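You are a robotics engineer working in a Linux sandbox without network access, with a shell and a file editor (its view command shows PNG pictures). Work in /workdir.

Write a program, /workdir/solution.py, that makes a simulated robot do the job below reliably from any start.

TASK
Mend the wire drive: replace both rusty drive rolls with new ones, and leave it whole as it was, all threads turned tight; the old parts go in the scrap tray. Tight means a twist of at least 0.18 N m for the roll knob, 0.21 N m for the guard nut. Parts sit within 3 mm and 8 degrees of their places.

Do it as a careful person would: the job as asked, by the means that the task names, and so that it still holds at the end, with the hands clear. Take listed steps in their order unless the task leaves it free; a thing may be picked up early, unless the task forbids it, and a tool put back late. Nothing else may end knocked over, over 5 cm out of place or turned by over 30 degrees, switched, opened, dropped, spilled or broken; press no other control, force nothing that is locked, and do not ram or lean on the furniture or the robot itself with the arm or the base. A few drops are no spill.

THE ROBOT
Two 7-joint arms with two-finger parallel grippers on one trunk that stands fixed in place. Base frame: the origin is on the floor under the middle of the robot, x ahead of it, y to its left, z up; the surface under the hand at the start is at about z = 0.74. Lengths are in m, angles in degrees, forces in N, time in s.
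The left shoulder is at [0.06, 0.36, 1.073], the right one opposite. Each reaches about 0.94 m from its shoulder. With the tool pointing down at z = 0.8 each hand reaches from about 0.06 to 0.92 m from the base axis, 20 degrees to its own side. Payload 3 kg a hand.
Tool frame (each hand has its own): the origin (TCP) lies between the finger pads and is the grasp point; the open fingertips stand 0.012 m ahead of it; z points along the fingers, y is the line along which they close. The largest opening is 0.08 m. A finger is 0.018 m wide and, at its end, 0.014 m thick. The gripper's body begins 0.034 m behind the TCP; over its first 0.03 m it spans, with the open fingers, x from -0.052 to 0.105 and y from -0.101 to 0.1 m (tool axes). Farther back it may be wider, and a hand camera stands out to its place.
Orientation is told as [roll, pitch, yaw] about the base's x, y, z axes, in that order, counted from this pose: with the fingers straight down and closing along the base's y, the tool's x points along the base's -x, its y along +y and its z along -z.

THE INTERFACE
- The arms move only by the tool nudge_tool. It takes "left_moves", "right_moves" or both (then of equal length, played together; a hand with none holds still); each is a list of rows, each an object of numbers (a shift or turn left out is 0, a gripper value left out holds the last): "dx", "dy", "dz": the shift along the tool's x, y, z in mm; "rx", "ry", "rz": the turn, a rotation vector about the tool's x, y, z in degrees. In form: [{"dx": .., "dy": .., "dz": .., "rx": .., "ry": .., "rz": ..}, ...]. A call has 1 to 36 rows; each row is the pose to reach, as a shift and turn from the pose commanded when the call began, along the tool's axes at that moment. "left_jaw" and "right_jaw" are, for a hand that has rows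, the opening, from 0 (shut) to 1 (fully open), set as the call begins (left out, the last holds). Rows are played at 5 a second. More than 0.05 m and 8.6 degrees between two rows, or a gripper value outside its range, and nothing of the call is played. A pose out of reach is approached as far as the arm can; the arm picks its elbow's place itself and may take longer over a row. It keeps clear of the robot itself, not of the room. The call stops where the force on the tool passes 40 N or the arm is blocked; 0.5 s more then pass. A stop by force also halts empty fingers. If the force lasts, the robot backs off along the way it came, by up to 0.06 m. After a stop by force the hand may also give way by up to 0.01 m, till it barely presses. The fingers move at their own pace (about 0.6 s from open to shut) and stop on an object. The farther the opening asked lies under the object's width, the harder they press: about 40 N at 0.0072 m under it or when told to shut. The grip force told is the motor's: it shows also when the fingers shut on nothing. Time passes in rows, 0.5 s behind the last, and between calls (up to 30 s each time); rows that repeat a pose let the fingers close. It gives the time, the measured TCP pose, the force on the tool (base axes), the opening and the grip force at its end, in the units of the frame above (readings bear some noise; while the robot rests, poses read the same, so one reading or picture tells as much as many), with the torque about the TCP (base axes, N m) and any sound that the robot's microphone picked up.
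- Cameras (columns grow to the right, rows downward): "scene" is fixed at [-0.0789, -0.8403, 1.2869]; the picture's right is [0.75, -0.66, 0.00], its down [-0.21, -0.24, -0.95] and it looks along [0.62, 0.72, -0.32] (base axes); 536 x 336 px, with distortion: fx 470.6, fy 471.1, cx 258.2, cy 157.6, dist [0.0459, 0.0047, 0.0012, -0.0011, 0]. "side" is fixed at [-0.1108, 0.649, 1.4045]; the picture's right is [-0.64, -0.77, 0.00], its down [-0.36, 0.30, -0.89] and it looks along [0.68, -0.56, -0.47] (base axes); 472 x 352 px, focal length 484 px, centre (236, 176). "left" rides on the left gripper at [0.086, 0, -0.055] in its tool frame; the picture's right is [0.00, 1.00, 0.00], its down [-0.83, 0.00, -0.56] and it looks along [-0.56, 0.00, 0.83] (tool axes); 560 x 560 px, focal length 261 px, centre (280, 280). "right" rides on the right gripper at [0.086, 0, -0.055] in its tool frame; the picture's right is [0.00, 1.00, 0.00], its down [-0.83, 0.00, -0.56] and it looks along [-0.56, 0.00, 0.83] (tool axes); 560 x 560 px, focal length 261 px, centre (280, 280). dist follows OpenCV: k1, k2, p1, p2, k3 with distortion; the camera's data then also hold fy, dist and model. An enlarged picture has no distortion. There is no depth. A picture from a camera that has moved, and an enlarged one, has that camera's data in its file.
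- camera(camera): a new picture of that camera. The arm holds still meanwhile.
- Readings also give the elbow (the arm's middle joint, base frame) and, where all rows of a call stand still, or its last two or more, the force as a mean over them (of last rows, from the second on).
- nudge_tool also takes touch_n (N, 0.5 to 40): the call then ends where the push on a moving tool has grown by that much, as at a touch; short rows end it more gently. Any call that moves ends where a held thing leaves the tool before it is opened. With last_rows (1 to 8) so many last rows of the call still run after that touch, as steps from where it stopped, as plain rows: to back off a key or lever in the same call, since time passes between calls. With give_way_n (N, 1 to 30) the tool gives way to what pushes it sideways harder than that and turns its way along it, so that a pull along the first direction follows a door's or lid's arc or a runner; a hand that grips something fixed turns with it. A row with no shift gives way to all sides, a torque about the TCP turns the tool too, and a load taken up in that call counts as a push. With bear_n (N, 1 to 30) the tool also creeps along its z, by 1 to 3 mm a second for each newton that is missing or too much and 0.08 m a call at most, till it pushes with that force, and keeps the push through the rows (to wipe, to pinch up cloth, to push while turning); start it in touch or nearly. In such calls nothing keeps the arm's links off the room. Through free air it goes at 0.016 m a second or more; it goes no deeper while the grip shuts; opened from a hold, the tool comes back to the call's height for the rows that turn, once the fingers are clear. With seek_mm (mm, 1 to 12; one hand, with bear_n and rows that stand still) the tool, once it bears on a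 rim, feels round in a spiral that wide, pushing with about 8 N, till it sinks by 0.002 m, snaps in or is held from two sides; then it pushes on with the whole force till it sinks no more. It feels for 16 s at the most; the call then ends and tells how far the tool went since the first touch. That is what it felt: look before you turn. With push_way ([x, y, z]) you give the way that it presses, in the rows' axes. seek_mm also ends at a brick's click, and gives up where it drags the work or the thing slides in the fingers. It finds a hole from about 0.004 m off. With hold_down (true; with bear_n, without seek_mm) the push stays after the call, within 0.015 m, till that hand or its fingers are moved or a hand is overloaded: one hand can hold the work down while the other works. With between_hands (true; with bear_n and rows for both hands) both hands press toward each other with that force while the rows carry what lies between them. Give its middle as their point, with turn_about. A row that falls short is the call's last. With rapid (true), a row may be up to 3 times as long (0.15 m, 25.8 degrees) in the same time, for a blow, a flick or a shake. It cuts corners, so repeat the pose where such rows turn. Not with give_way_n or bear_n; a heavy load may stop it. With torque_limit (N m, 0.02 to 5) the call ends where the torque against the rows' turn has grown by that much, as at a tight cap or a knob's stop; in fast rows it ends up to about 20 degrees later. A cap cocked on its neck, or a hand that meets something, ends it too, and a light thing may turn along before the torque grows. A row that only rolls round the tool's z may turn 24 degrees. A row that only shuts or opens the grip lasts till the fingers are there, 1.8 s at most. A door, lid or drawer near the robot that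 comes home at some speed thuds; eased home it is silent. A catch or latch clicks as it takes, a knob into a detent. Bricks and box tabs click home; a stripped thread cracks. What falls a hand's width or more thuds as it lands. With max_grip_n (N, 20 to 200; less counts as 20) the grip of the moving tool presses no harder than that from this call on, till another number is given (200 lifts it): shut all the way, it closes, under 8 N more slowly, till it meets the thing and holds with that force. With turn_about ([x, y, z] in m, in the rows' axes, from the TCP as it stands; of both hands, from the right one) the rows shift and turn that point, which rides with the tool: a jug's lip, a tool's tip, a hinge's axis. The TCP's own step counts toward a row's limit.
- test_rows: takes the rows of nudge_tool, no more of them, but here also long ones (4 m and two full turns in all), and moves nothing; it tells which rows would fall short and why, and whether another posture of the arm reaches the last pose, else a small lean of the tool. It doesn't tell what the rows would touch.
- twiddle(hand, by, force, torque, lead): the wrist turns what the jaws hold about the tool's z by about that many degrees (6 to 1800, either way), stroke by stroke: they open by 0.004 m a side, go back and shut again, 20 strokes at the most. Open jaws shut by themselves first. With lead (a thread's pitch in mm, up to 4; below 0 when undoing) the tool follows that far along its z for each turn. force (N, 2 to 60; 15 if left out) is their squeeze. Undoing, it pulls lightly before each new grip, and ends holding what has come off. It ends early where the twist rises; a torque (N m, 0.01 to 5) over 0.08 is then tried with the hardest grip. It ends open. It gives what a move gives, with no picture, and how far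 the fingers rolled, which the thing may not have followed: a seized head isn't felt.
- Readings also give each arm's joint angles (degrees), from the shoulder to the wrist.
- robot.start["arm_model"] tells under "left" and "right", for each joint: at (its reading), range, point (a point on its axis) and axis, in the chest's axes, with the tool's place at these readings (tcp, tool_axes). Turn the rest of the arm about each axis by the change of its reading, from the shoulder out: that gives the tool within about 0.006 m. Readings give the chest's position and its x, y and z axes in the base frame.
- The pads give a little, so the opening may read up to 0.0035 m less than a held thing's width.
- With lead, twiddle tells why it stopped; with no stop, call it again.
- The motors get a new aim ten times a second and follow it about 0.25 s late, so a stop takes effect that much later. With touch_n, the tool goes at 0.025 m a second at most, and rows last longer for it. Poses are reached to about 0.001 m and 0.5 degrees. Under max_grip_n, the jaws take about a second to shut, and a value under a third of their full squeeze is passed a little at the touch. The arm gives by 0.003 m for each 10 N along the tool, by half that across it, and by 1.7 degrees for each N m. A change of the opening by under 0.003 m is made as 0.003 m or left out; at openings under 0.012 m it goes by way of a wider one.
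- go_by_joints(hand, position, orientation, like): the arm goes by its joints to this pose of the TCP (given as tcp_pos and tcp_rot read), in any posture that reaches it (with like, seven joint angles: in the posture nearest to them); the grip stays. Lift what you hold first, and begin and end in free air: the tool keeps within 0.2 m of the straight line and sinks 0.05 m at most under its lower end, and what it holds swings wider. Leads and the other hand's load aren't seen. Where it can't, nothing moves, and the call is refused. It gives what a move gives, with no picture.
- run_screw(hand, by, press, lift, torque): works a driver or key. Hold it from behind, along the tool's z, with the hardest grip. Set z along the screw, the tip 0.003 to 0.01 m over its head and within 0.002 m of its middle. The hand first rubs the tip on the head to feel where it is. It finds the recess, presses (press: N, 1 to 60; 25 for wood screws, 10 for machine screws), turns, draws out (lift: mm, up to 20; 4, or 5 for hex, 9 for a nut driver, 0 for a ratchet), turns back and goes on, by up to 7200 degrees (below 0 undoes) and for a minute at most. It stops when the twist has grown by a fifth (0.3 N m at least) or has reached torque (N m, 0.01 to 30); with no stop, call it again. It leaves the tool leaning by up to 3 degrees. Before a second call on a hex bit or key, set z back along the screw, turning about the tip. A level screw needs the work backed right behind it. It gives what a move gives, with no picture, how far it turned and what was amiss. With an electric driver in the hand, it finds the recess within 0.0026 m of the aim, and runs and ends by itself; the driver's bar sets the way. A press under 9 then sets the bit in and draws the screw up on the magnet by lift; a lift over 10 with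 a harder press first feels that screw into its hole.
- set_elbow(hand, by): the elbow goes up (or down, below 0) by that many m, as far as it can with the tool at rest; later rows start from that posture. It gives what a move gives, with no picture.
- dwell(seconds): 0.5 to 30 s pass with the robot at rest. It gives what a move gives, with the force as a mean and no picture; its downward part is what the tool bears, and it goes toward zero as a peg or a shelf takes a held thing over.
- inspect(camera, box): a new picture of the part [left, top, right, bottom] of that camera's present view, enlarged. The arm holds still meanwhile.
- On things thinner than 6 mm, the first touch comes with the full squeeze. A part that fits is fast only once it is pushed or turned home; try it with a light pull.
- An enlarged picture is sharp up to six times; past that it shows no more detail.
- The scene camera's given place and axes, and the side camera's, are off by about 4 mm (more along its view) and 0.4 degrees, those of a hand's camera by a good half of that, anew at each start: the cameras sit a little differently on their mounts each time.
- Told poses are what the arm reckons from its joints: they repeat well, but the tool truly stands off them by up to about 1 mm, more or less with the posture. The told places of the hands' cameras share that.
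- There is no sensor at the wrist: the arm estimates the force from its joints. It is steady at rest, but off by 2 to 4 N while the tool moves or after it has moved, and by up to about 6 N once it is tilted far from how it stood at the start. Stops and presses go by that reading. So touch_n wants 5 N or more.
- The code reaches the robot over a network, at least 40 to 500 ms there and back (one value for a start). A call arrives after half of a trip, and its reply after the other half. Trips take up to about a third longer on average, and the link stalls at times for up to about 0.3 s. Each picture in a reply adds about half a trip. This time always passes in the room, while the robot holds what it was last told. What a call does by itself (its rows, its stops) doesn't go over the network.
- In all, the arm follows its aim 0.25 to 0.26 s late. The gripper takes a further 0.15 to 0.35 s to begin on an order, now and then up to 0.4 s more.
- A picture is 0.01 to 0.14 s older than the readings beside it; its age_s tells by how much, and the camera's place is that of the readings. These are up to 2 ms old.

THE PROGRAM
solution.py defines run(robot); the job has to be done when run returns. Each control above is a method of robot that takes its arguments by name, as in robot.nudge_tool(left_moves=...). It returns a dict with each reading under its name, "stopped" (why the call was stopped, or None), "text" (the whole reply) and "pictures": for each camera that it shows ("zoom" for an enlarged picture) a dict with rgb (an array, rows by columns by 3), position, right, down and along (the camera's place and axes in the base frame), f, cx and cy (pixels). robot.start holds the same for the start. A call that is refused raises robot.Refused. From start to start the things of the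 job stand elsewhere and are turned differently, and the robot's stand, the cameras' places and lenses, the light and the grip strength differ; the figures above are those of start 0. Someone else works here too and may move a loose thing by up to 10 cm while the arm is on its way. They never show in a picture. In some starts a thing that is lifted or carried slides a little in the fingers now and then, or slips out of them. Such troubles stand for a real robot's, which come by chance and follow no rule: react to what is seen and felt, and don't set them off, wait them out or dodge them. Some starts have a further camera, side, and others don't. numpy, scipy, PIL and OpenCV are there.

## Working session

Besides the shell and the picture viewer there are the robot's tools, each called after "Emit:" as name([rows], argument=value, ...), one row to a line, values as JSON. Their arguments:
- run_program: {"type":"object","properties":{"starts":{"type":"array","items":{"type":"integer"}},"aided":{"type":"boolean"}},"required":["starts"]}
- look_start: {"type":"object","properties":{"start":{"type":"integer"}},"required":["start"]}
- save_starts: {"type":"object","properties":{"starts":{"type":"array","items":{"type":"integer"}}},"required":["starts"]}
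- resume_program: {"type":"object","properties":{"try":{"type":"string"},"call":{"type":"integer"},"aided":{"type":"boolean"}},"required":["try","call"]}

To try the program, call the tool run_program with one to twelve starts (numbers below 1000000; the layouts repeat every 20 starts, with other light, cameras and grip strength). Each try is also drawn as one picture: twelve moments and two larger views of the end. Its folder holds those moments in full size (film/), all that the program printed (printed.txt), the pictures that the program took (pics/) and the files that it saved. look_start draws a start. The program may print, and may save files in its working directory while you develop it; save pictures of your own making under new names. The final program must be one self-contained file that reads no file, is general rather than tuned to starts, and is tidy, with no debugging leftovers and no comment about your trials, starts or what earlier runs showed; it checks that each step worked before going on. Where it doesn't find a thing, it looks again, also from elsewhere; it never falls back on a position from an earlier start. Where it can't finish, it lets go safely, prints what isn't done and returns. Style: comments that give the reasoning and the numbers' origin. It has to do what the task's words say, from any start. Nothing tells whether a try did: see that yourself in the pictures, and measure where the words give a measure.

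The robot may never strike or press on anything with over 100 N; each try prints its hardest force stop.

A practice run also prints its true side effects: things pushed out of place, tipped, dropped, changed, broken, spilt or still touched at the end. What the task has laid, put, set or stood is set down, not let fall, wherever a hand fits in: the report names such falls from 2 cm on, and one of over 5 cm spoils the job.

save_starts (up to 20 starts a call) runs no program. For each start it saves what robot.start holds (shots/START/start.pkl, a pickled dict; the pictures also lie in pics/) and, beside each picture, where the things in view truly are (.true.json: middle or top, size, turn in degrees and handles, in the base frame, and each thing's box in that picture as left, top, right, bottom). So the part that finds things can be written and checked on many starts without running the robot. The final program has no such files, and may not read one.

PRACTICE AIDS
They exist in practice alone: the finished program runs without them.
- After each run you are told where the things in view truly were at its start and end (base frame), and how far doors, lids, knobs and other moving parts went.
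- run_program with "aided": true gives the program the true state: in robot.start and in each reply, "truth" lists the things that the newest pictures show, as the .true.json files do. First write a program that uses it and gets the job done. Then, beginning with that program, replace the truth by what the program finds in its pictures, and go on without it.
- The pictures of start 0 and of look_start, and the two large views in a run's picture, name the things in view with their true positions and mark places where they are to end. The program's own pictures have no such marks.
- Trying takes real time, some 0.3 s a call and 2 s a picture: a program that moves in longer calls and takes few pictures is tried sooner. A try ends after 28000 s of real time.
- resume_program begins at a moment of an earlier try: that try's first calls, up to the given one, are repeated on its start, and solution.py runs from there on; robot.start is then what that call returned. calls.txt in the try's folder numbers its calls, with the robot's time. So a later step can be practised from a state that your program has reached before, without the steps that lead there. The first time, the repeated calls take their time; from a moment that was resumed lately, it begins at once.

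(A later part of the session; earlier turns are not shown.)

View /workdir/v/m.png

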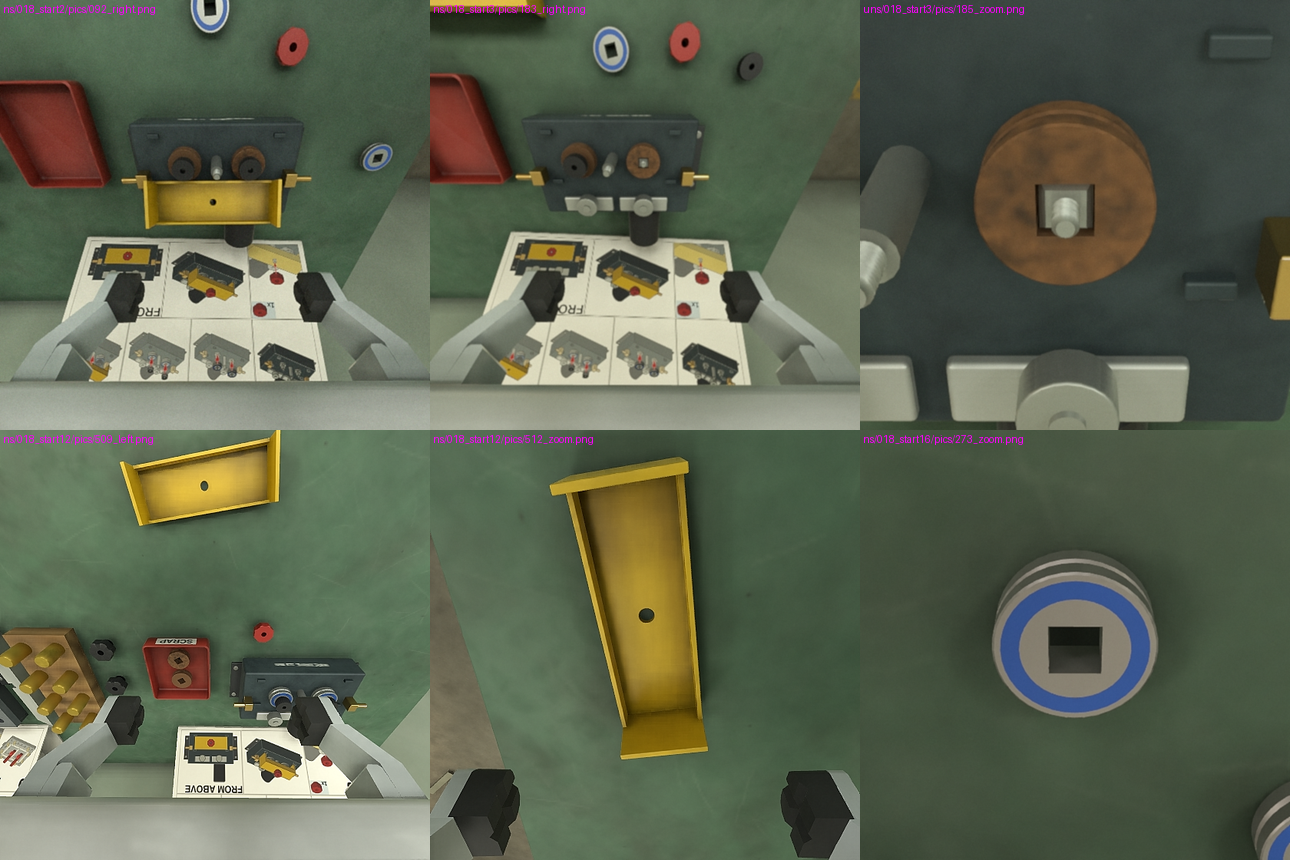

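```bash
cd /workdir && wc -l main.py && sed -n 1,420p main.py
```

```text
1184 main.py
"""Mend the wire drive: swap both rusty drive rolls for new ones.

The leaflet builds the drive as rolls, roll knobs, guard, guard nut. The program undoes
that from the top, lays the old rolls in the scrap tray and builds it up again in the
leaflet's order. Both hands always point straight down, so a pose is a point and a yaw.
Lengths are in m and angles in degrees. The parts' sizes were measured in enlarged
pictures of the hand cameras; all places come from the pictures of the present run.
"""
from dataclasses import dataclass
from typing import Callable

import cv2
import numpy as np
from scipy.spatial.transform import Rotation

# Heights: the bench is given, the rest is the drive's build.
BENCH = 0.740
TRAY_FLOOR = BENCH + 0.004
TRAY_RIM = BENCH + 0.030
DECK = BENCH + 0.050          # top of the drive's housing; the guard stands on it
ROLL_SEAT = DECK + 0.006      # shoulder of a shaft
POST_TOP = DECK + 0.056       # tip of the guard's stud
TRAVEL = BENCH + 0.160        # TCP height at which even the held guard clears the post by 18 mm
HOVER = 0.100                 # TCP over a part's top for a close look; open fingers clear all

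SHAFT_OFFSET = 0.039          # each shaft from the post, along the guard
HOUSING = (-0.118, 0.118, -0.082, 0.046)    # from the post: along the guard, toward the front
TRAY_SIZE = (0.135, 0.115)

# A hand that points down ends 0.80 m from its shoulder (arm model); stay short of that.
REACH = 0.793
EASY_REACH = 0.770            # leaves the elbow bent enough for fine work
SHOULDER = (0.06, 0.36)
FULL_OPENING = 0.08

THREAD_TURNS = 6.0            # of knobs and nut alike, from catching to sitting
GRIP = 40                     # N; the pads then slip before a thread takes harm
TRIES = 4


class Unfinished(Exception):
    """A step failed and has no way left to succeed."""


class Dropped(Exception):
    """The held part has left the fingers."""


# ---------------------------------------------------------------- geometry

def unit(angle):
    return np.array([np.cos(np.radians(angle)), np.sin(np.radians(angle))])


def turned(points, angle):
    """2D points (rows) turned about the origin."""
    c, s = unit(angle)
    return np.asarray(points, float) @ np.array([[c, s], [-s, c]])


def nearest_turn(angle, period, to=0.0):
    """The angle that equals `angle` modulo `period` and lies nearest to `to`."""
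    return to + (angle - to + period / 2) % period - period / 2


def distance(a, b):
    return float(np.linalg.norm(np.subtract(a, b)))


def at(xy, z):
    return np.array([xy[0], xy[1], z], float)


def tool_axes(rpy):
    return Rotation.from_euler("xyz", rpy, degrees=True).as_matrix() @ np.diag([-1.0, 1.0, -1.0])


# ---------------------------------------------------------------- pictures

def colour_mask(rgb, hue, spread, saturation, value=30):
    """Pixels within `spread` of a hue (OpenCV's 0..180). Hue holds from light to light."""
    h, s, v = cv2.split(cv2.cvtColor(rgb, cv2.COLOR_RGB2HSV).astype(int))
    return (np.abs((h - hue + 90) % 180 - 90) <= spread) & (s >= saturation) & (v >= value)


def red(rgb):
    return colour_mask(rgb, 1, 6, 115)


def yellow(rgb):
    return colour_mask(rgb, 24, 7, 130, 60)


def blue(rgb):
    return colour_mask(rgb, 112, 12, 60, 70)


def rust(rgb):
    return colour_mask(rgb, 13, 6, 80, 20)


def green(rgb):
    return colour_mask(rgb, 63, 20, 40, 25)


def black(rgb):
    """Grey pixels that are clearly darker than the bench in the same picture."""
    bench = green(rgb)
    level = np.median(rgb[..., 1][bench]) if bench.any() else 110
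    return (rgb.max(2) < 0.8 * level) & (np.ptp(rgb, axis=2) < 8 + 0.1 * rgb.max(2)) & rgb.any(2)


class Plan:
    """A picture redrawn on a level plane: rows run along x, columns along y."""

    def __init__(self, picture, middle, z, half, step):
        n = int(round(half / step))
        self.corner = np.asarray(middle, float) - n * step
        self.step, self.z, self.lens = step, z, picture["position"]
        ticks = np.arange(2 * n + 1) * step
        x, y = np.meshgrid(self.corner[0] + ticks, self.corner[1] + ticks, indexing="ij")
        self.columns, self.rows = project(picture, np.dstack([x, y, np.full_like(x, z)]))
        # Smooth away the grain, and whatever is finer than the plan's cells.
        pixels_a_cell = step * picture["f"] / distance(picture["position"], at(middle, z))
        source = cv2.GaussianBlur(picture["rgb"], (0, 0), max(0.5, 0.5 * pixels_a_cell))
        self.rgb = cv2.remap(source, self.columns.astype(np.float32) - 0.5,
                             self.rows.astype(np.float32) - 0.5, cv2.INTER_LINEAR)

    def sample(self, layer, points):
        cells = ((np.asarray(points) - self.corner) / self.step).astype(np.float32)
        return cv2.remap(layer.astype(np.float32), cells[..., 1].copy(), cells[..., 0].copy(),
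                         cv2.INTER_LINEAR, borderMode=cv2.BORDER_REPLICATE)

    def blobs(self, mask, height):
        """(middle, length, width, direction of the length) of each patch's tightest box.

        The things' tops lie in the plane and their sides reach `height` under it. A side that
        faces the camera draws its edge toward the camera's foot, which is undone here.
        """
        mask = cv2.morphologyEx(mask.astype(np.uint8), cv2.MORPH_CLOSE, np.ones((3, 3)))
        mask = cv2.morphologyEx(mask, cv2.MORPH_OPEN, np.ones((2, 2)))
        foot, stretch = self.lens[:2], 1 + height / (self.lens[2] - self.z)
        for outline in cv2.findContours(mask, cv2.RETR_EXTERNAL, cv2.CHAIN_APPROX_SIMPLE)[0]:
            middle, size, angle = cv2.minAreaRect(outline[:, 0, ::-1].astype(np.float32))
            middle = turned(self.corner + np.array(middle) * self.step - foot, -angle)
            half = (np.array(size) + 1) * self.step / 2
            low, high = middle - half, middle + half
            low, high = np.maximum(low, low * stretch), np.minimum(high, high * stretch)
            a, b = high - low
            yield foot + turned((low + high) / 2, angle), max(a, b), min(a, b), angle if a >= b else angle + 90

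    def share_around(self, mask, middle, radius):
        ring = middle + radius * unit(np.arange(0, 360, 10)).T
        return float(self.sample(mask, ring[None]).mean())


def project(picture, points):
    rays = np.asarray(points, float) - picture["position"]
    depth = np.maximum(rays @ picture["along"], 1e-3)
    return (picture["cx"] + picture["f"] * (rays @ picture["right"]) / depth,
            picture["cy"] + picture["f"] * (rays @ picture["down"]) / depth)


def fit_circle(picture, guess, z, radius, weights, search):
    """Middle of a circle within `search` of the guess, or None.

    `weights` mix red, green and blue into a shade that rises outward across the circle.
    """
    plan = Plan(picture, guess, z, radius + search + 0.003, 0.0002)
    shade = cv2.GaussianBlur(plan.rgb.astype(np.float32) @ np.float32(weights), (0, 0), 1.0)

    # Coarse: the middle at which most gradients along the circle point outward. Their size is
    # capped at a few times the grain's, or a bright edge near by would outweigh a dim bore.
    slopes = np.array(np.gradient(shade))
    size = np.hypot(*slopes)
    slopes /= size + 3 * np.median(size) + 1e-3
    r = radius / plan.step
    i, j = np.mgrid[-int(r) - 4:int(r) + 5, -int(r) - 4:int(r) + 5]
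    length = np.maximum(np.hypot(i, j), 1)
    band = np.exp(-0.5 * ((length - r) / 1.5) ** 2) / length
    score = sum(cv2.filter2D(slope, -1, (band * outward).astype(np.float32))
                for slope, outward in zip(slopes, (i, j)))
    cells = np.moveaxis(np.indices(score.shape), 0, -1) * plan.step + plan.corner
    score[np.linalg.norm(cells - guess, axis=2) > search] = -np.inf
    middle = cells[np.unravel_index(score.argmax(), score.shape)]

    # Fine: the steepest point on each of 60 spokes, and a circle through those that agree.
    spokes = unit(np.arange(0, 360, 6)).T
    radii = radius + np.linspace(-0.0012, 0.0012, 49)
    profiles = plan.sample(shade, middle + spokes[:, None] * radii[None, :, None])
    edge = radii[np.gradient(cv2.blur(profiles, (5, 1)), axis=1).argmax(1)]
    inner, outer = profiles[:, :8].mean(1), profiles[:, -8:].mean(1)
    clear = outer - inner > 1.5 + 0.05 * np.abs(outer)
    design = np.column_stack([spokes, np.ones(len(spokes))])
    good = clear
    for tolerance in (0.0006, 0.0004, 0.0003):
        if good.mean() < 0.55:
            return None
        fit = np.linalg.lstsq(design[good], edge[good], rcond=None)[0]
        good = clear & (np.abs(design @ fit - edge) < tolerance)
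    if good.mean() < 0.55 or abs(fit[2] - radius) > 0.0004 + 0.03 * radius:
        return None
    return middle + fit[:2]


def square_direction(picture, middle, z):
    """Direction (modulo 90) of the sides of a roll's 12.8 mm square hole."""
    plan = Plan(picture, middle, z, 0.012, 0.0001)
    shade = plan.rgb.astype(np.float32).sum(2)
    along = np.linspace(-0.0055, 0.0055, 23)

    def side(depth, angle):
        line = np.column_stack([np.full_like(along, depth), along])
        return plan.sample(shade, np.array([middle + turned(line, angle + k) for k in range(0, 360, 90)]))

    angles = np.arange(0, 90, 0.5)
    contrast = np.array([(side(0.0067, a) - side(0.0061, a)).mean() for a in angles])
    # The peak is flat-topped; its middle is the mean direction of its upper part.
    weight = np.maximum(contrast - 0.7 * contrast.max(), 0)
    x, y = unit(4 * angles) @ weight
    return float(np.degrees(np.arctan2(y, x)) / 4)


def guard_direction(picture, middle, z):
    """Direction (modulo 180) of the guard's length: the main axis of its yellow patch."""
    plan = Plan(picture, middle, z, 0.1, 0.0005)
    # The opening drops the brass wire guides, which are thin, if they touch the patch.
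    mask = cv2.morphologyEx(yellow(plan.rgb).astype(np.uint8), cv2.MORPH_OPEN, np.ones((5, 5)))
    outlines = cv2.findContours(mask, cv2.RETR_EXTERNAL, cv2.CHAIN_APPROX_SIMPLE)[0]
    if not outlines:
        return None
    m = cv2.moments(cv2.convexHull(max(outlines, key=cv2.contourArea)))
    if m["m00"] * plan.step ** 2 < 0.8 * GUARD.length * GUARD.width:
        return None
    return float(np.degrees(np.arctan2(2 * m["mu11"], m["mu02"] - m["mu20"])) / 2)


# ---------------------------------------------------------------- parts

@dataclass(frozen=True)
class Kind:
    name: str
    width: float                # across the fingers
    length: float
    height: float
    grip: float                 # TCP over the part's top; the fingertips stay 3 mm over its rest
    colour: Callable
    sides: float                # how far down its sides that colour shows
    mark: float = 0.0           # radius of the circle on its top that gives its middle
    shade: tuple = ()           # colour mix that rises outward across that circle
    pitch: float = 0.0          # of its thread: M6 and M8
    tight: float = 0.0          # N m, from the task


BRIGHTNESS, REDNESS, UNBLUE = (1 / 3, 1 / 3, 1 / 3), (1, 0, 0), (1, 0, -1)
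NUT = Kind("guard nut", 0.032, 0.032, 0.020, -0.003, red, 0.006, 0.0043, BRIGHTNESS, 0.00125, 0.21)
KNOB = Kind("roll knob", 0.026, 0.026, 0.016, 0.0, black, 0.012, 0.0033, BRIGHTNESS, 0.001, 0.18)
GUARD = Kind("guard", 0.055, 0.156, 0.044, -0.008, yellow, 0.044, 0.0047, REDNESS)
NEW_ROLL = Kind("new roll", 0.040, 0.040, 0.014, 0.001, blue, 0.0, 0.018, UNBLUE)
OLD_ROLL = Kind("rusty roll", 0.040, 0.040, 0.014, 0.001, rust, 0.014)


@dataclass(eq=False)
class Part:
    kind: Kind
    xy: np.ndarray
    foot: float = BENCH
    direction: float = 0.0      # of the guard's length, or of a roll's square hole
    loose: bool = True          # lies by itself: not in a hand, on the drive or in the tray
    fresh_grips: int = 0

    @property
    def top(self):
        return self.foot + self.kind.height


def spot_parts(picture, kind, middle, half, foot=BENCH, ground=green):
    """Rough middles of the things of a kind that lie on `ground` at height `foot`."""
    plan = Plan(picture, middle, foot + kind.height, half, 0.001)
    around = ground(plan.rgb) if ground else None
    return [xy for xy, length, width, _ in plan.blobs(kind.colour(plan.rgb), kind.sides)
            if 0.75 * kind.length < length < kind.length + 0.012 and 0.7 * kind.width < width < kind.width + 0.007
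            and (around is None or plan.share_around(around, xy, length / 2 + 0.012) > 0.3)]


def spot_trays(picture, middle, half):
    """(middle, direction of the length) of each red patch that has the tray's size."""
    plan = Plan(picture, middle, TRAY_RIM, half, 0.001)
    return [(xy, direction) for xy, length, width, direction in plan.blobs(red(plan.rgb), TRAY_RIM - BENCH)
            if abs(length - TRAY_SIZE[0]) < 0.015 and abs(width - TRAY_SIZE[1]) < 0.015]


# ---------------------------------------------------------------- one arm

class Arm:
    def __init__(self, robot, side):
        self.robot, self.side = robot, side
        self.sign = 1 if side == "left" else -1
        self.reply = robot.start
        self.yaw = self.reply[side + "_tcp_rot"][2]
        # Rows count from the commanded pose, which is not told; aim and axes keep track of it.
        self.aim, self.axes = self.position, self.measured_axes
        # The last joint's range, less what the shoulder's swing takes of it over the bench.
        self.yaws = sorted((-195 * self.sign, 65 * self.sign))
        self.camera_shift = None
        self.held = None

    def read(self, name):
        return self.reply[f"{self.side}_{name}"]

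    @property
    def position(self):
        return np.array(self.read("tcp_pos"), float)

    @property
    def measured_axes(self):
        return tool_axes(self.read("tcp_rot"))

    @property
    def measured_yaw(self):
        return nearest_turn(self.read("tcp_rot")[2], 360, self.yaw)

    def stretch(self, xy):
        return np.linalg.norm(np.subtract(xy, (SHOULDER[0], SHOULDER[1] * self.sign)), axis=-1)

    def within_reach(self, xy, reach):
        """The point nearest to xy that is at most `reach` from the shoulder."""
        shoulder = np.array([SHOULDER[0], SHOULDER[1] * self.sign])
        return shoulder + (xy - shoulder) * min(1, reach / self.stretch(xy))

    def trim(self, share=1.0):
        """Take a share of the gap between measured and commanded pose as a standing error."""
        self.aim = self.aim + share * (self.position - self.aim)
        gap = Rotation.from_matrix(self.axes.T @ self.measured_axes).as_rotvec()
        self.axes = self.axes @ Rotation.from_rotvec(share * gap).as_matrix()

    def play(self, poses, opening=None, **options):
        """Run through (point, yaw) poses in one call; gives why it stopped, or None."""
        rows = []
        for point, yaw in poses:
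            shift = 1000 * self.axes.T @ (point - self.aim)
            turn = Rotation.from_matrix(self.axes.T @ tool_axes((0, 0, yaw))).as_rotvec(degrees=True)
            rows.append(dict(zip(("dx", "dy", "dz", "rx", "ry", "rz"), map(float, (*shift, *turn)))))
        options[self.side + "_moves"] = rows
        if opening is not None:
            options[self.side + "_jaw"] = float(np.clip(opening / FULL_OPENING, 0, 1))
        start = self.aim
        self.reply = self.robot.nudge_tool(**options)
        self.aim, self.yaw = np.array(poses[-1][0], float), poses[-1][1]
        self.axes = tool_axes((0, 0, self.yaw))
        stopped = self.reply["stopped"]
        if stopped and "row's line" in stopped and distance(start, self.aim) > 0:
            way = (self.aim - start) / distance(start, self.aim)
            self.aim = start + way * (way @ (self.position - start))
        elif stopped or "bear_n" in options or distance(self.position, self.aim) > 0.012:
            self.trim()
            self.yaw = self.measured_yaw
        if self.held and opening is None and not self.grips(self.held.kind):
            raise Dropped()
        return stopped

    def line(self, point, yaw=None, step=0.04, turn_step=8.0):
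        """Poses from the commanded one to the goal, inside a row's limits of 0.05 m and 8.6."""
        yaw = self.yaw if yaw is None else yaw
        count = int(np.ceil(max(distance(point, self.aim) / step, abs(yaw - self.yaw) / turn_step, 1)))
        return [(self.aim + (point - self.aim) * k / count, self.yaw + (yaw - self.yaw) * k / count)
                for k in range(1, count + 1)]

    def move(self, point, yaw=None, opening=None, step=0.04):
        """A straight move through free air; it must arrive."""
        yaw = self.yaw if yaw is None else yaw
        for _ in range(TRIES):
            poses = self.line(point, yaw, step)
            poses.append(poses[-1])     # lets the arm come to rest
            # 20 rows keep a call's turn under 180 degrees, where it would be ambiguous.
            for first in range(0, len(poses), 20):
                if self.play(poses[first:first + 20], opening):
                    break
            if distance(self.position, point) < 0.003 and abs(self.measured_yaw - yaw) < 2:
                self.trim(0.5)
                return
            self.trim()
            self.yaw = self.measured_yaw
        raise Unfinished(f"the {self.side} hand can't get to {np.round(point, 3)}")

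    def travel(self, xy, z, yaw=None, opening=None):
        """Up, across and down, over everything on the bench."""
        if distance(xy, self.aim[:2]) > 0.015 or yaw not in (None, self.yaw):
            if self.aim[2] < TRAVEL - 0.001:
                self.move(at(self.aim, TRAVEL))
            self.move(at(xy, max(z, TRAVEL)), yaw, opening)
            if z >= TRAVEL:
                return
        self.move(at(xy, z), yaw, opening)

    def settle(self, point):
        """Joint friction leaves the hand up to 1 mm off; the bores allow little more."""
        for _ in range(3):
            if distance(self.position[:2], point[:2]) < 0.0004:
                return
            self.trim(0.8)
            self.play([(point, self.yaw)])

    def lower(self, z, force=8):
        """Straight down to z or to a touch; tells whether it touched. Under 5 N is noise."""
        goal = at(self.aim, z)
        step = max(0.002, distance(goal, self.aim) / 16)
        return bool(self.play(self.line(goal, step=step), touch_n=force))

    def shut(self):
        self.play([(self.aim, self.yaw)] * 2, 0.0, max_grip_n=GRIP)

    def open(self, opening):
        self.held = None
        self.play([(self.aim, self.yaw)] * 2, opening)

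    def grips(self, kind):
        """The pads give, so the opening may read 3.5 mm under the part's width."""
        return -0.004 < self.read("opening") - kind.width < 0.003
```

```bash
cd /workdir && sed -n 420,830p main.py
```

```text
    def lens(self, position, axes):
        """Place and axes of the hand's camera with the tool at this pose."""
        start = self.robot.start
        first = start["pictures"][self.side]
        turn = axes @ tool_axes(start[self.side + "_tcp_rot"]).T
        lens = {axis: turn @ first[axis] for axis in ("right", "down", "along")}
        lens["position"] = position + turn @ np.subtract(first["position"], start[self.side + "_tcp_pos"])
        return lens

    def look(self, point=None, half=None):
        """The whole picture, or the part that shows `half` to each side of a point."""
        if point is None:
            picture = dict(self.robot.camera(camera=self.side)["pictures"][self.side])
        else:
            view = {**self.robot.start["pictures"][self.side], **self.lens(self.position, self.measured_axes)}
            size = view["rgb"].shape[0]
            # Enlarging more than six times shows nothing new.
            reach = int(np.clip(1.2 * half * view["f"] / distance(view["position"], point), size / 12, size / 2))
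            u, v = (int(middle) for middle in np.clip(project(view, point), reach, size - reach))
            box = [u - reach, v - reach, u + reach, v + reach]
            picture = dict(self.robot.inspect(camera=self.side, box=box)["pictures"]["zoom"])
        if self.camera_shift is not None:
            shift = self.camera_shift
            picture["position"] = picture["position"] + at(turned(shift[:2], self.measured_yaw), shift[2])
        return picture

    def look_at_held(self):
        """A picture of the held part, placed as if the TCP stood at the origin with yaw 0."""
        picture = {**self.look(self.position, 0.028), **self.lens(np.zeros(3), tool_axes((0, 0, 0)))}
        picture["position"] = picture["position"] + self.camera_shift
        return picture


# ---------------------------------------------------------------- room on the bench

def hand_boxes(opening):
    """The gripper as boxes (x0, x1, y0, y1, underside over the TCP) at yaw 0, base axes."""
    half = opening / 2
    return [(-0.011, 0.011, -half - 0.016, half + 0.016, -0.012),   # fingertips
            (-0.011, 0.011, -half - 0.027, half + 0.027, 0.016),    # the fingers flare out
            (-0.022, 0.022, -0.102, 0.102, 0.034),                  # body
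            (-0.110, 0.053, -0.020, 0.020, 0.046)]                  # camera, and the box opposite


class Ground:
    """How high things stand on the bench, in cells of 2 mm around the robot's front."""

    MIDDLE, HALF, STEP = (0.6, 0.0), 0.7, 0.002

    def __init__(self, pictures):
        plans = [Plan(picture, self.MIDDLE, BENCH, self.HALF, self.STEP) for picture in pictures]
        self.corner = plans[0].corner
        # What no picture shows as bench counts as tall; specks under 10 mm are scratches.
        bench = np.any([green(plan.rgb) for plan in plans], axis=0).astype(np.uint8)
        bench = cv2.morphologyEx(bench, cv2.MORPH_CLOSE, np.ones((5, 5)))
        self.tops = np.where(bench, BENCH, TRAVEL).astype(np.float32)

    def paint(self, tops, middle, direction, box, top):
        x0, x1, y0, y1 = box
        corners = middle + turned([(x0, y0), (x1, y0), (x1, y1), (x0, y1)], direction)
        cv2.fillConvexPoly(tops, np.round((corners - self.corner) / self.STEP)[:, ::-1].astype(np.int32), top)

    def paint_centred(self, tops, middle, direction, length, width, top):
        self.paint(tops, middle, direction, (-length / 2, length / 2, -width / 2, width / 2), top)

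    def clearance(self, tops, z, boxes):
        """A function (spots, yaw) -> how far boxes that hang at height z stay from all else."""
        layers = []
        for x0, x1, y0, y1, under in boxes:
            free = (tops < z + under - 0.002).astype(np.uint8)
            x, y = np.meshgrid(np.linspace(x0, x1, int((x1 - x0) / 0.008) + 2),
                               np.linspace(y0, y1, int((y1 - y0) / 0.008) + 2))
            gaps = cv2.distanceTransform(free, cv2.DIST_L2, 5) - cv2.distanceTransform(1 - free, cv2.DIST_L2, 5)
            layers.append((gaps * self.STEP, np.column_stack([x.ravel(), y.ravel()])))

        def room(spots, yaw):
            least = np.inf
            for gaps, points in layers:
                cells = (np.asarray(spots)[..., None, :] + turned(points, yaw) - self.corner) / self.STEP
                cells = np.clip(np.round(cells).astype(int), 0, len(gaps) - 1)
                least = np.minimum(least, gaps[cells[..., 0], cells[..., 1]].min(-1))
            return least
        return room


# ---------------------------------------------------------------- the job

@dataclass(eq=False)
class Stud:
    """The post or a shaft, with the arm that works there and the nut or knob that is on it."""
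    name: str
    xy: np.ndarray
    seat: float                 # foot of the nut or knob when it is tight
    arm: Arm
    fastener: Part
    turns: float = 0.0          # how far it had to be turned to come off


class Job:
    def __init__(self, robot):
        self.robot = robot
        self.arms = [Arm(robot, "left"), Arm(robot, "right")]
        self.active = None
        self.parts = []
        self.ground = None
        self.gripped_turn = 0.0     # the held part's direction, from the hand's yaw

    # ------------------------------------------------------------ finding things

    def survey(self):
        """Find the drive, the tray and the new rolls from above; look from more places if need be."""
        pictures, nuts, trays, rolls = [], [], [], []
        for x, y in ((0.54, 0.18), (0.44, 0.32), (0.66, 0.30)):
            for arm in sorted(self.arms, key=lambda arm: -arm.sign * arm.aim[1]):
                arm.move(np.array([x, y * arm.sign, BENCH + 0.36]), 0.0, FULL_OPENING)
            for arm in self.arms:
                picture = arm.look()
                pictures.append(picture)
                area = picture["position"][:2] + (0.2, 0), 0.45
                nuts += spot_parts(picture, NUT, *area, DECK + GUARD.height, yellow)
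                trays += [(distance(xy, area[0]), xy, direction) for xy, direction in spot_trays(picture, *area)]
                for xy in spot_parts(picture, NEW_ROLL, *area):
                    if all(distance(xy, other) > 0.025 for other in rolls):
                        rolls.append(xy)
            if nuts and trays and len(rolls) >= 2:
                break
        else:
            raise Unfinished("the drive, the scrap tray and two new rolls were not all seen")

        self.tray, self.tray_direction = min(trays, key=lambda tray: tray[0])[1:]
        post = min(nuts, key=lambda xy: xy[0])      # a leaflet's drawing would lie behind the drive
        self.new_rolls = [Part(NEW_ROLL, xy) for xy in sorted(rolls, key=lambda xy: distance(xy, post))[:2]]
        self.parts += self.new_rolls
        self.ground = Ground(pictures)
        # Known things are rubbed out, with the strip that they hide, and drawn in when needed.
        for roll in self.new_rolls:
            self.ground.paint_centred(self.ground.tops, roll.xy, 0, 0.066, 0.066, BENCH)
        self.ground.paint_centred(self.ground.tops, self.tray, self.tray_direction,
                                  TRAY_SIZE[0] + 0.05, TRAY_SIZE[1] + 0.05, BENCH)
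        self.plan_work(post)
        self.ground.paint(self.ground.tops, self.post.xy, self.along, (-0.16, 0.16, -0.15, 0.065), BENCH)

    def plan_work(self, post):
        """Measure the drive from close by and share the work between the arms."""
        arm = self.nearest_arm(post)
        nut = Part(NUT, post, DECK + GUARD.height, loose=False)
        self.along = 90.0
        for _ in range(2):      # the second look is along the guard, where no side of it shows
            yaw = self.cross_yaw(arm)
            if not self.measure(arm, nut, yaw):
                raise Unfinished("the guard nut was not seen from close by")
            along = guard_direction(arm.look(at(nut.xy, nut.foot), 0.09), nut.xy, nut.foot)
            if along is None:
                raise Unfinished("the guard was not seen from close by")
            self.along = nearest_turn(along, 180, 90)
            if abs(self.cross_yaw(arm) - yaw) < 8:
                break
        self.post = Stud("post", nut.xy, nut.foot, arm, nut)
        self.guard = Part(GUARD, nut.xy, DECK, self.along, loose=False)

        self.shafts, self.old_rolls = [], []
        for name, sign in (("left shaft", 1), ("right shaft", -1)):
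            xy = nut.xy + sign * SHAFT_OFFSET * unit(self.along)
            knob = Part(KNOB, xy, ROLL_SEAT + OLD_ROLL.height, loose=False)
            self.shafts.append(Stud(name, xy, knob.foot, self.nearest_arm(xy), knob))
            self.old_rolls.append(Part(OLD_ROLL, xy, ROLL_SEAT, loose=False))
        self.parts += [nut, self.guard, *self.old_rolls, *(shaft.fastener for shaft in self.shafts)]

    def nearest_arm(self, xy):
        return min(self.arms, key=lambda arm: arm.stretch(xy))

    def arm_for(self, source, goal):
        """The arm that brings a thing to the goal: if possible one that reaches the source too."""
        able = [arm for arm in self.arms if arm.stretch(source) < REACH and arm.stretch(goal) < EASY_REACH]
        return min(able or self.arms, key=lambda arm: arm.stretch(goal))

    def cross_yaw(self, arm):
        """The yaw at which the fingers close across the drive, clear of the post."""
        return nearest_turn(self.along, 180, -90 * arm.sign)

    def use(self, arm):
        """Give the bench to one arm; the other waits out at its own side."""
        if self.active is not arm:
            for other in self.arms:
                if other is not arm:
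                    self.rest(other)
            self.active = arm

    def rest(self, arm):
        if arm.aim[2] < TRAVEL + 0.05:
            arm.move(at(arm.aim, TRAVEL + 0.05))
        arm.move(np.array([0.45, 0.45 * arm.sign, BENCH + 0.33]), 0.0)

    def sight(self, arm, part, yaw, hover=HOVER):
        """Hover over where a part should be; its middle and the picture, or None."""
        kind = part.kind
        self.use(arm)
        arm.travel(part.xy, part.top + hover, yaw, FULL_OPENING if kind is GUARD else kind.width + 0.016)
        picture = arm.look(at(part.xy, part.top), 0.09 if kind is GUARD else 0.042)
        if kind.mark:
            xy = fit_circle(picture, part.xy, part.top, kind.mark, kind.shade, 0.018)
        else:
            found = spot_parts(picture, kind, part.xy, 0.045, part.foot, None)
            xy = min(found, key=lambda xy: distance(xy, part.xy), default=None)
        return None if xy is None else (xy, picture)

    def measure(self, arm, part, yaw):
        """Update a part's place from a close look; tells whether it was there."""
        if arm.camera_shift is None and part.kind.mark and not self.calibrate(arm, part, yaw):
            return False
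        seen = self.sight(arm, part, yaw)
        if seen is None:
            return False
        part.xy, picture = seen
        if part.kind is NEW_ROLL:
            part.direction = square_direction(picture, part.xy, part.top)
        elif part.kind is GUARD:
            direction = guard_direction(picture, part.xy, part.top)
            if direction is None:
                return False
            part.direction = nearest_turn(direction, 180, part.direction)
        return True

    def calibrate(self, arm, part, yaw):
        """The camera sits a few mm off its told place. The level part of that error turns with
        the hand while the part doesn't, and the upright part shows more in a flatter view;
        so looks at one part under three yaws and from two heights give all three numbers."""
        middle = np.clip(yaw, arm.yaws[0] + 85, arm.yaws[1] - 85)
        equations, places = [], []
        for view, hover in ((middle - 85, HOVER), (middle + 85, HOVER), (yaw, HOVER), (yaw, 0.035)):
            seen = self.sight(arm, part, view, hover)
            if seen is None:
                return False
            part.xy, lens = seen[0], seen[1]["position"]
            slant = (part.xy - lens[:2]) / (lens[2] - part.top)
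            equations.append(np.column_stack([np.eye(2), -turned(np.eye(2), view).T, -slant]))
            places.append(part.xy)
        equations, places = np.vstack(equations), np.concatenate(places)
        fit = np.linalg.lstsq(equations, places, rcond=None)[0]
        if np.abs(equations @ fit - places).max() > 0.0015:     # it was moved meanwhile
            return False
        part.xy, arm.camera_shift = fit[:2], fit[2:]
        return True

    def support(self, xy):
        """The height of what a fallen part would lie on there."""
        along, across = turned(xy - self.post.xy, -self.along)
        if abs(along) < HOUSING[1] and HOUSING[2] < across < HOUSING[3]:
            return DECK
        inside = np.abs(turned(xy - self.tray, -self.tray_direction)) < np.array(TRAY_SIZE) / 2
        return TRAY_FLOOR if inside.all() else BENCH

    def search(self, part):
        """Look for a part that isn't where it was, first near by and then all over the bench."""
        last, kind = part.xy, part.kind
        twins = [other.xy for other in self.parts if other.kind is kind and other is not part]
        places = [last, last + (-0.1, 0.1), last + (-0.1, -0.1)]
        places += [np.array([x, y]) for y in (0.0, 0.25, -0.25) for x in (0.5, 0.7)]
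        for place in places:
            arm = self.active if self.active.stretch(place) < EASY_REACH else self.nearest_arm(place)
            place = arm.within_reach(place, 0.75)
            self.use(arm)
            arm.travel(place, BENCH + 0.25, 0.0, FULL_OPENING)
            picture = arm.look()
            found = [(xy, foot) for foot, ground in ((BENCH, green), (TRAY_FLOOR, None), (DECK, None))
                     for xy in spot_parts(picture, kind, place, 0.3, foot, ground)
                     if self.support(xy) == foot and all(distance(xy, twin) > 0.02 for twin in twins)]
            # Only a close look tells a knob from a shadow or from the motor.
            for part.xy, part.foot in sorted(found, key=lambda spot: distance(spot[0], last))[:3]:
                arm = arm if arm.stretch(part.xy) < REACH else self.nearest_arm(part.xy)
                if arm.stretch(part.xy) < REACH and self.measure(arm, part, self.grip_yaw(arm, part)):
                    return
        raise Unfinished(f"the {kind.name} is not to be found")

    # ------------------------------------------------------------ room

    def tops(self, without=None):
        """The ground with the drive, the tray and the loose parts drawn in."""
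        ground = self.ground
        tops = ground.tops.copy()
        ground.paint_centred(tops, self.tray, self.tray_direction, *TRAY_SIZE, TRAY_RIM)
        ground.paint_centred(tops, self.tray, self.tray_direction,
                             TRAY_SIZE[0] - 0.010, TRAY_SIZE[1] - 0.010, TRAY_FLOOR)
        # Along the drive and toward its front: housing and motor, wire guides, idlers, guard, post.
        for box, top in ((HOUSING, DECK),
                         ((0.015, 0.065, -0.150, -0.080), DECK),
                         ((-0.128, 0.128, -0.032, 0.022), DECK + 0.030),
                         ((-0.075, 0.075, -0.084, -0.052), DECK + 0.028),
                         ((-0.055, 0.055, -0.015, 0.015), DECK + 0.038),
                         ((-0.008, 0.008, -0.008, 0.008), POST_TOP)):
            ground.paint(tops, self.post.xy, self.along, box, top)
        for part in self.parts:
            if part is not without and (part.loose or part is self.guard):
                ground.paint_centred(tops, part.xy, part.direction, part.kind.length, part.kind.width, part.top)
        return tops

    def grip_yaw(self, arm, part):
        """The yaw with room for the hand; for a new roll, square to its hole if that has room."""
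        if part.kind is GUARD:
            return nearest_turn(part.direction, 180, -90 * arm.sign)
        room = self.ground.clearance(self.tops(part), part.top + part.kind.grip,
                                     hand_boxes(part.kind.width + 0.016))

        def merit(yaw):
            skew = abs(nearest_turn(yaw - part.direction, 90)) if part.kind is NEW_ROLL else 0
            return 1000 * min(room(part.xy, yaw), 0.015) - 0.1 * skew - 0.005 * abs(yaw - self.cross_yaw(arm))
        first = nearest_turn(part.direction, 10, arm.yaws[0] + 5)
        return max(np.arange(first, arm.yaws[1], 10), key=merit)

    def free_spot(self, arm, part, other=None):
        """The nearest bare place (and a yaw) for the held part, in reach of `other` too."""
        kind = part.kind
        spots = np.mgrid[0.38:0.80:0.01, -0.45:0.45:0.01].reshape(2, -1).T
        spots = spots[np.all([a.stretch(spots) < EASY_REACH - 0.02 for a in (arm, other or arm)], axis=0)]
        tops, z = self.tops(part), BENCH + kind.height + kind.grip
        hand = self.ground.clearance(tops, z, hand_boxes(kind.width + 0.025))
        footprint = (-kind.length / 2, kind.length / 2, -kind.width / 2, kind.width / 2, BENCH + 0.004 - z)
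        bare = self.ground.clearance(tops, z, [footprint])
        best = (-np.inf,)
        for yaw in [self.cross_yaw(arm)] + ([] if kind is GUARD else [self.along - 90]):
            # 45 mm of bare bench leaves room for the fingers at this part and at its neighbours.
            merit = (20 * np.minimum(hand(spots, yaw), 0.02) + 10 * np.minimum(bare(spots, yaw), 0.045)
                     - 0.5 * np.linalg.norm(spots - arm.aim[:2], axis=1) - 0.0002 * abs(yaw - arm.yaw))
            merit[(hand(spots, yaw) < 0.006) | (bare(spots, yaw) < 0.012)] = -np.inf
            best = max(best, (merit.max(), tuple(spots[merit.argmax()]), yaw))
        if best[0] == -np.inf:
            raise Unfinished(f"there is no bare place for the {kind.name}")
        return np.array(best[1]), best[2]

    # ------------------------------------------------------------ taking and setting down

    def sits_straight(self, arm):
        """Whether the held part is still where it was gripped; also reads a new roll's turn.

        The camera sees it at a low angle, so sinking shifts its mark as sliding does, and
        a tilt of a few degrees spoils the circle.
        """
        kind, picture = arm.held.kind, arm.look_at_held()
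        xy = fit_circle(picture, np.zeros(2), -kind.grip, kind.mark, kind.shade, 0.009)
        print("in_hand", None if xy is None else np.round(xy * 1000, 1))
        if xy is None or np.linalg.norm(xy) > 0.0035:
            return False
        if kind is NEW_ROLL:
            self.gripped_turn = square_direction(picture, xy, -kind.grip)
        return True

    def close_on(self, arm, part, yaw, opening):
        """Come down round a part and shut the fingers; tells whether they hold it."""
        goal = at(part.xy, part.top + part.kind.grip)
        arm.travel(part.xy, np.clip(arm.aim[2], part.top + 0.05, max(TRAVEL, part.top + HOVER)), yaw, opening)
        arm.move(at(part.xy, max(part.top + 0.02, BENCH + GUARD.height + 0.016)))
        if not arm.lower(goal[2], 10):
            arm.shut()
            if arm.grips(part.kind):
                return True
            arm.open(opening)
        arm.move(at(arm.aim, part.top + 0.03))
        return False

    def pick_up(self, arm, part):
        """Take a loose part from wherever it is now, with the other arm's help if need be."""
        kind = part.kind
        for _ in range(2 * TRIES):
            taker = arm if arm.stretch(part.xy) < REACH else self.nearest_arm(part.xy)
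            if taker.stretch(part.xy) > REACH + 0.005:
                raise Unfinished(f"the {kind.name} lies out of reach")
            expected, yaw = part.xy, self.grip_yaw(taker, part)
            if not self.measure(taker, part, yaw):
                self.search(part)
                continue
            if distance(part.xy, expected) > 0.012:
                continue        # the camera is calibrated for a look from straight above
            # At hover height the hand turns freely.
            taker.move(at(part.xy, taker.aim[2]), self.grip_yaw(taker, part))
            opening = min(FULL_OPENING, kind.width + 0.016)
            if not self.close_on(taker, part, taker.yaw, opening):
                continue
            taker.held, part.loose = part, False
            self.gripped_turn = part.direction - taker.measured_yaw
            taker.move(at(taker.aim, part.top + 0.03), step=0.02)
            if taker is arm:
                return
            self.set_aside(taker, arm)
        raise Unfinished(f"the {kind.name} could not be picked up")

    def set_down(self, arm, xy, yaw, foot):
        """Lower the held part till it touches and let go; False if it meets something early."""
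        part = arm.held
        kind = part.kind
        z = foot + kind.height + kind.grip
        # Feel the way down from over the tallest loose thing, in case one has been moved here.
        arm.travel(xy, z + GUARD.height + 0.004, yaw)
        # A part that has slid in the fingers may touch some mm early or late.
        arm.lower(z - 0.008, 6)
        if arm.position[2] > z + 0.008:
            arm.move(at(arm.aim, z + GUARD.height + 0.01), step=0.02)
            return False
        part.xy, part.foot, part.loose = arm.position[:2], foot, True
        part.direction = arm.measured_yaw + self.gripped_turn
        arm.open(kind.width + (0.020 if kind is GUARD else 0.010))
        arm.move(at(arm.aim, max(part.top, TRAY_RIM) + 0.03))
        return True

    def set_aside(self, arm, other=None):
        """Lay the held part on the bench, where the `other` arm reaches it too."""
        kind = arm.held.kind
        for _ in range(TRIES):
            xy, yaw = self.free_spot(arm, arm.held, other)
            if self.set_down(arm, xy, yaw, BENCH):
                return
```

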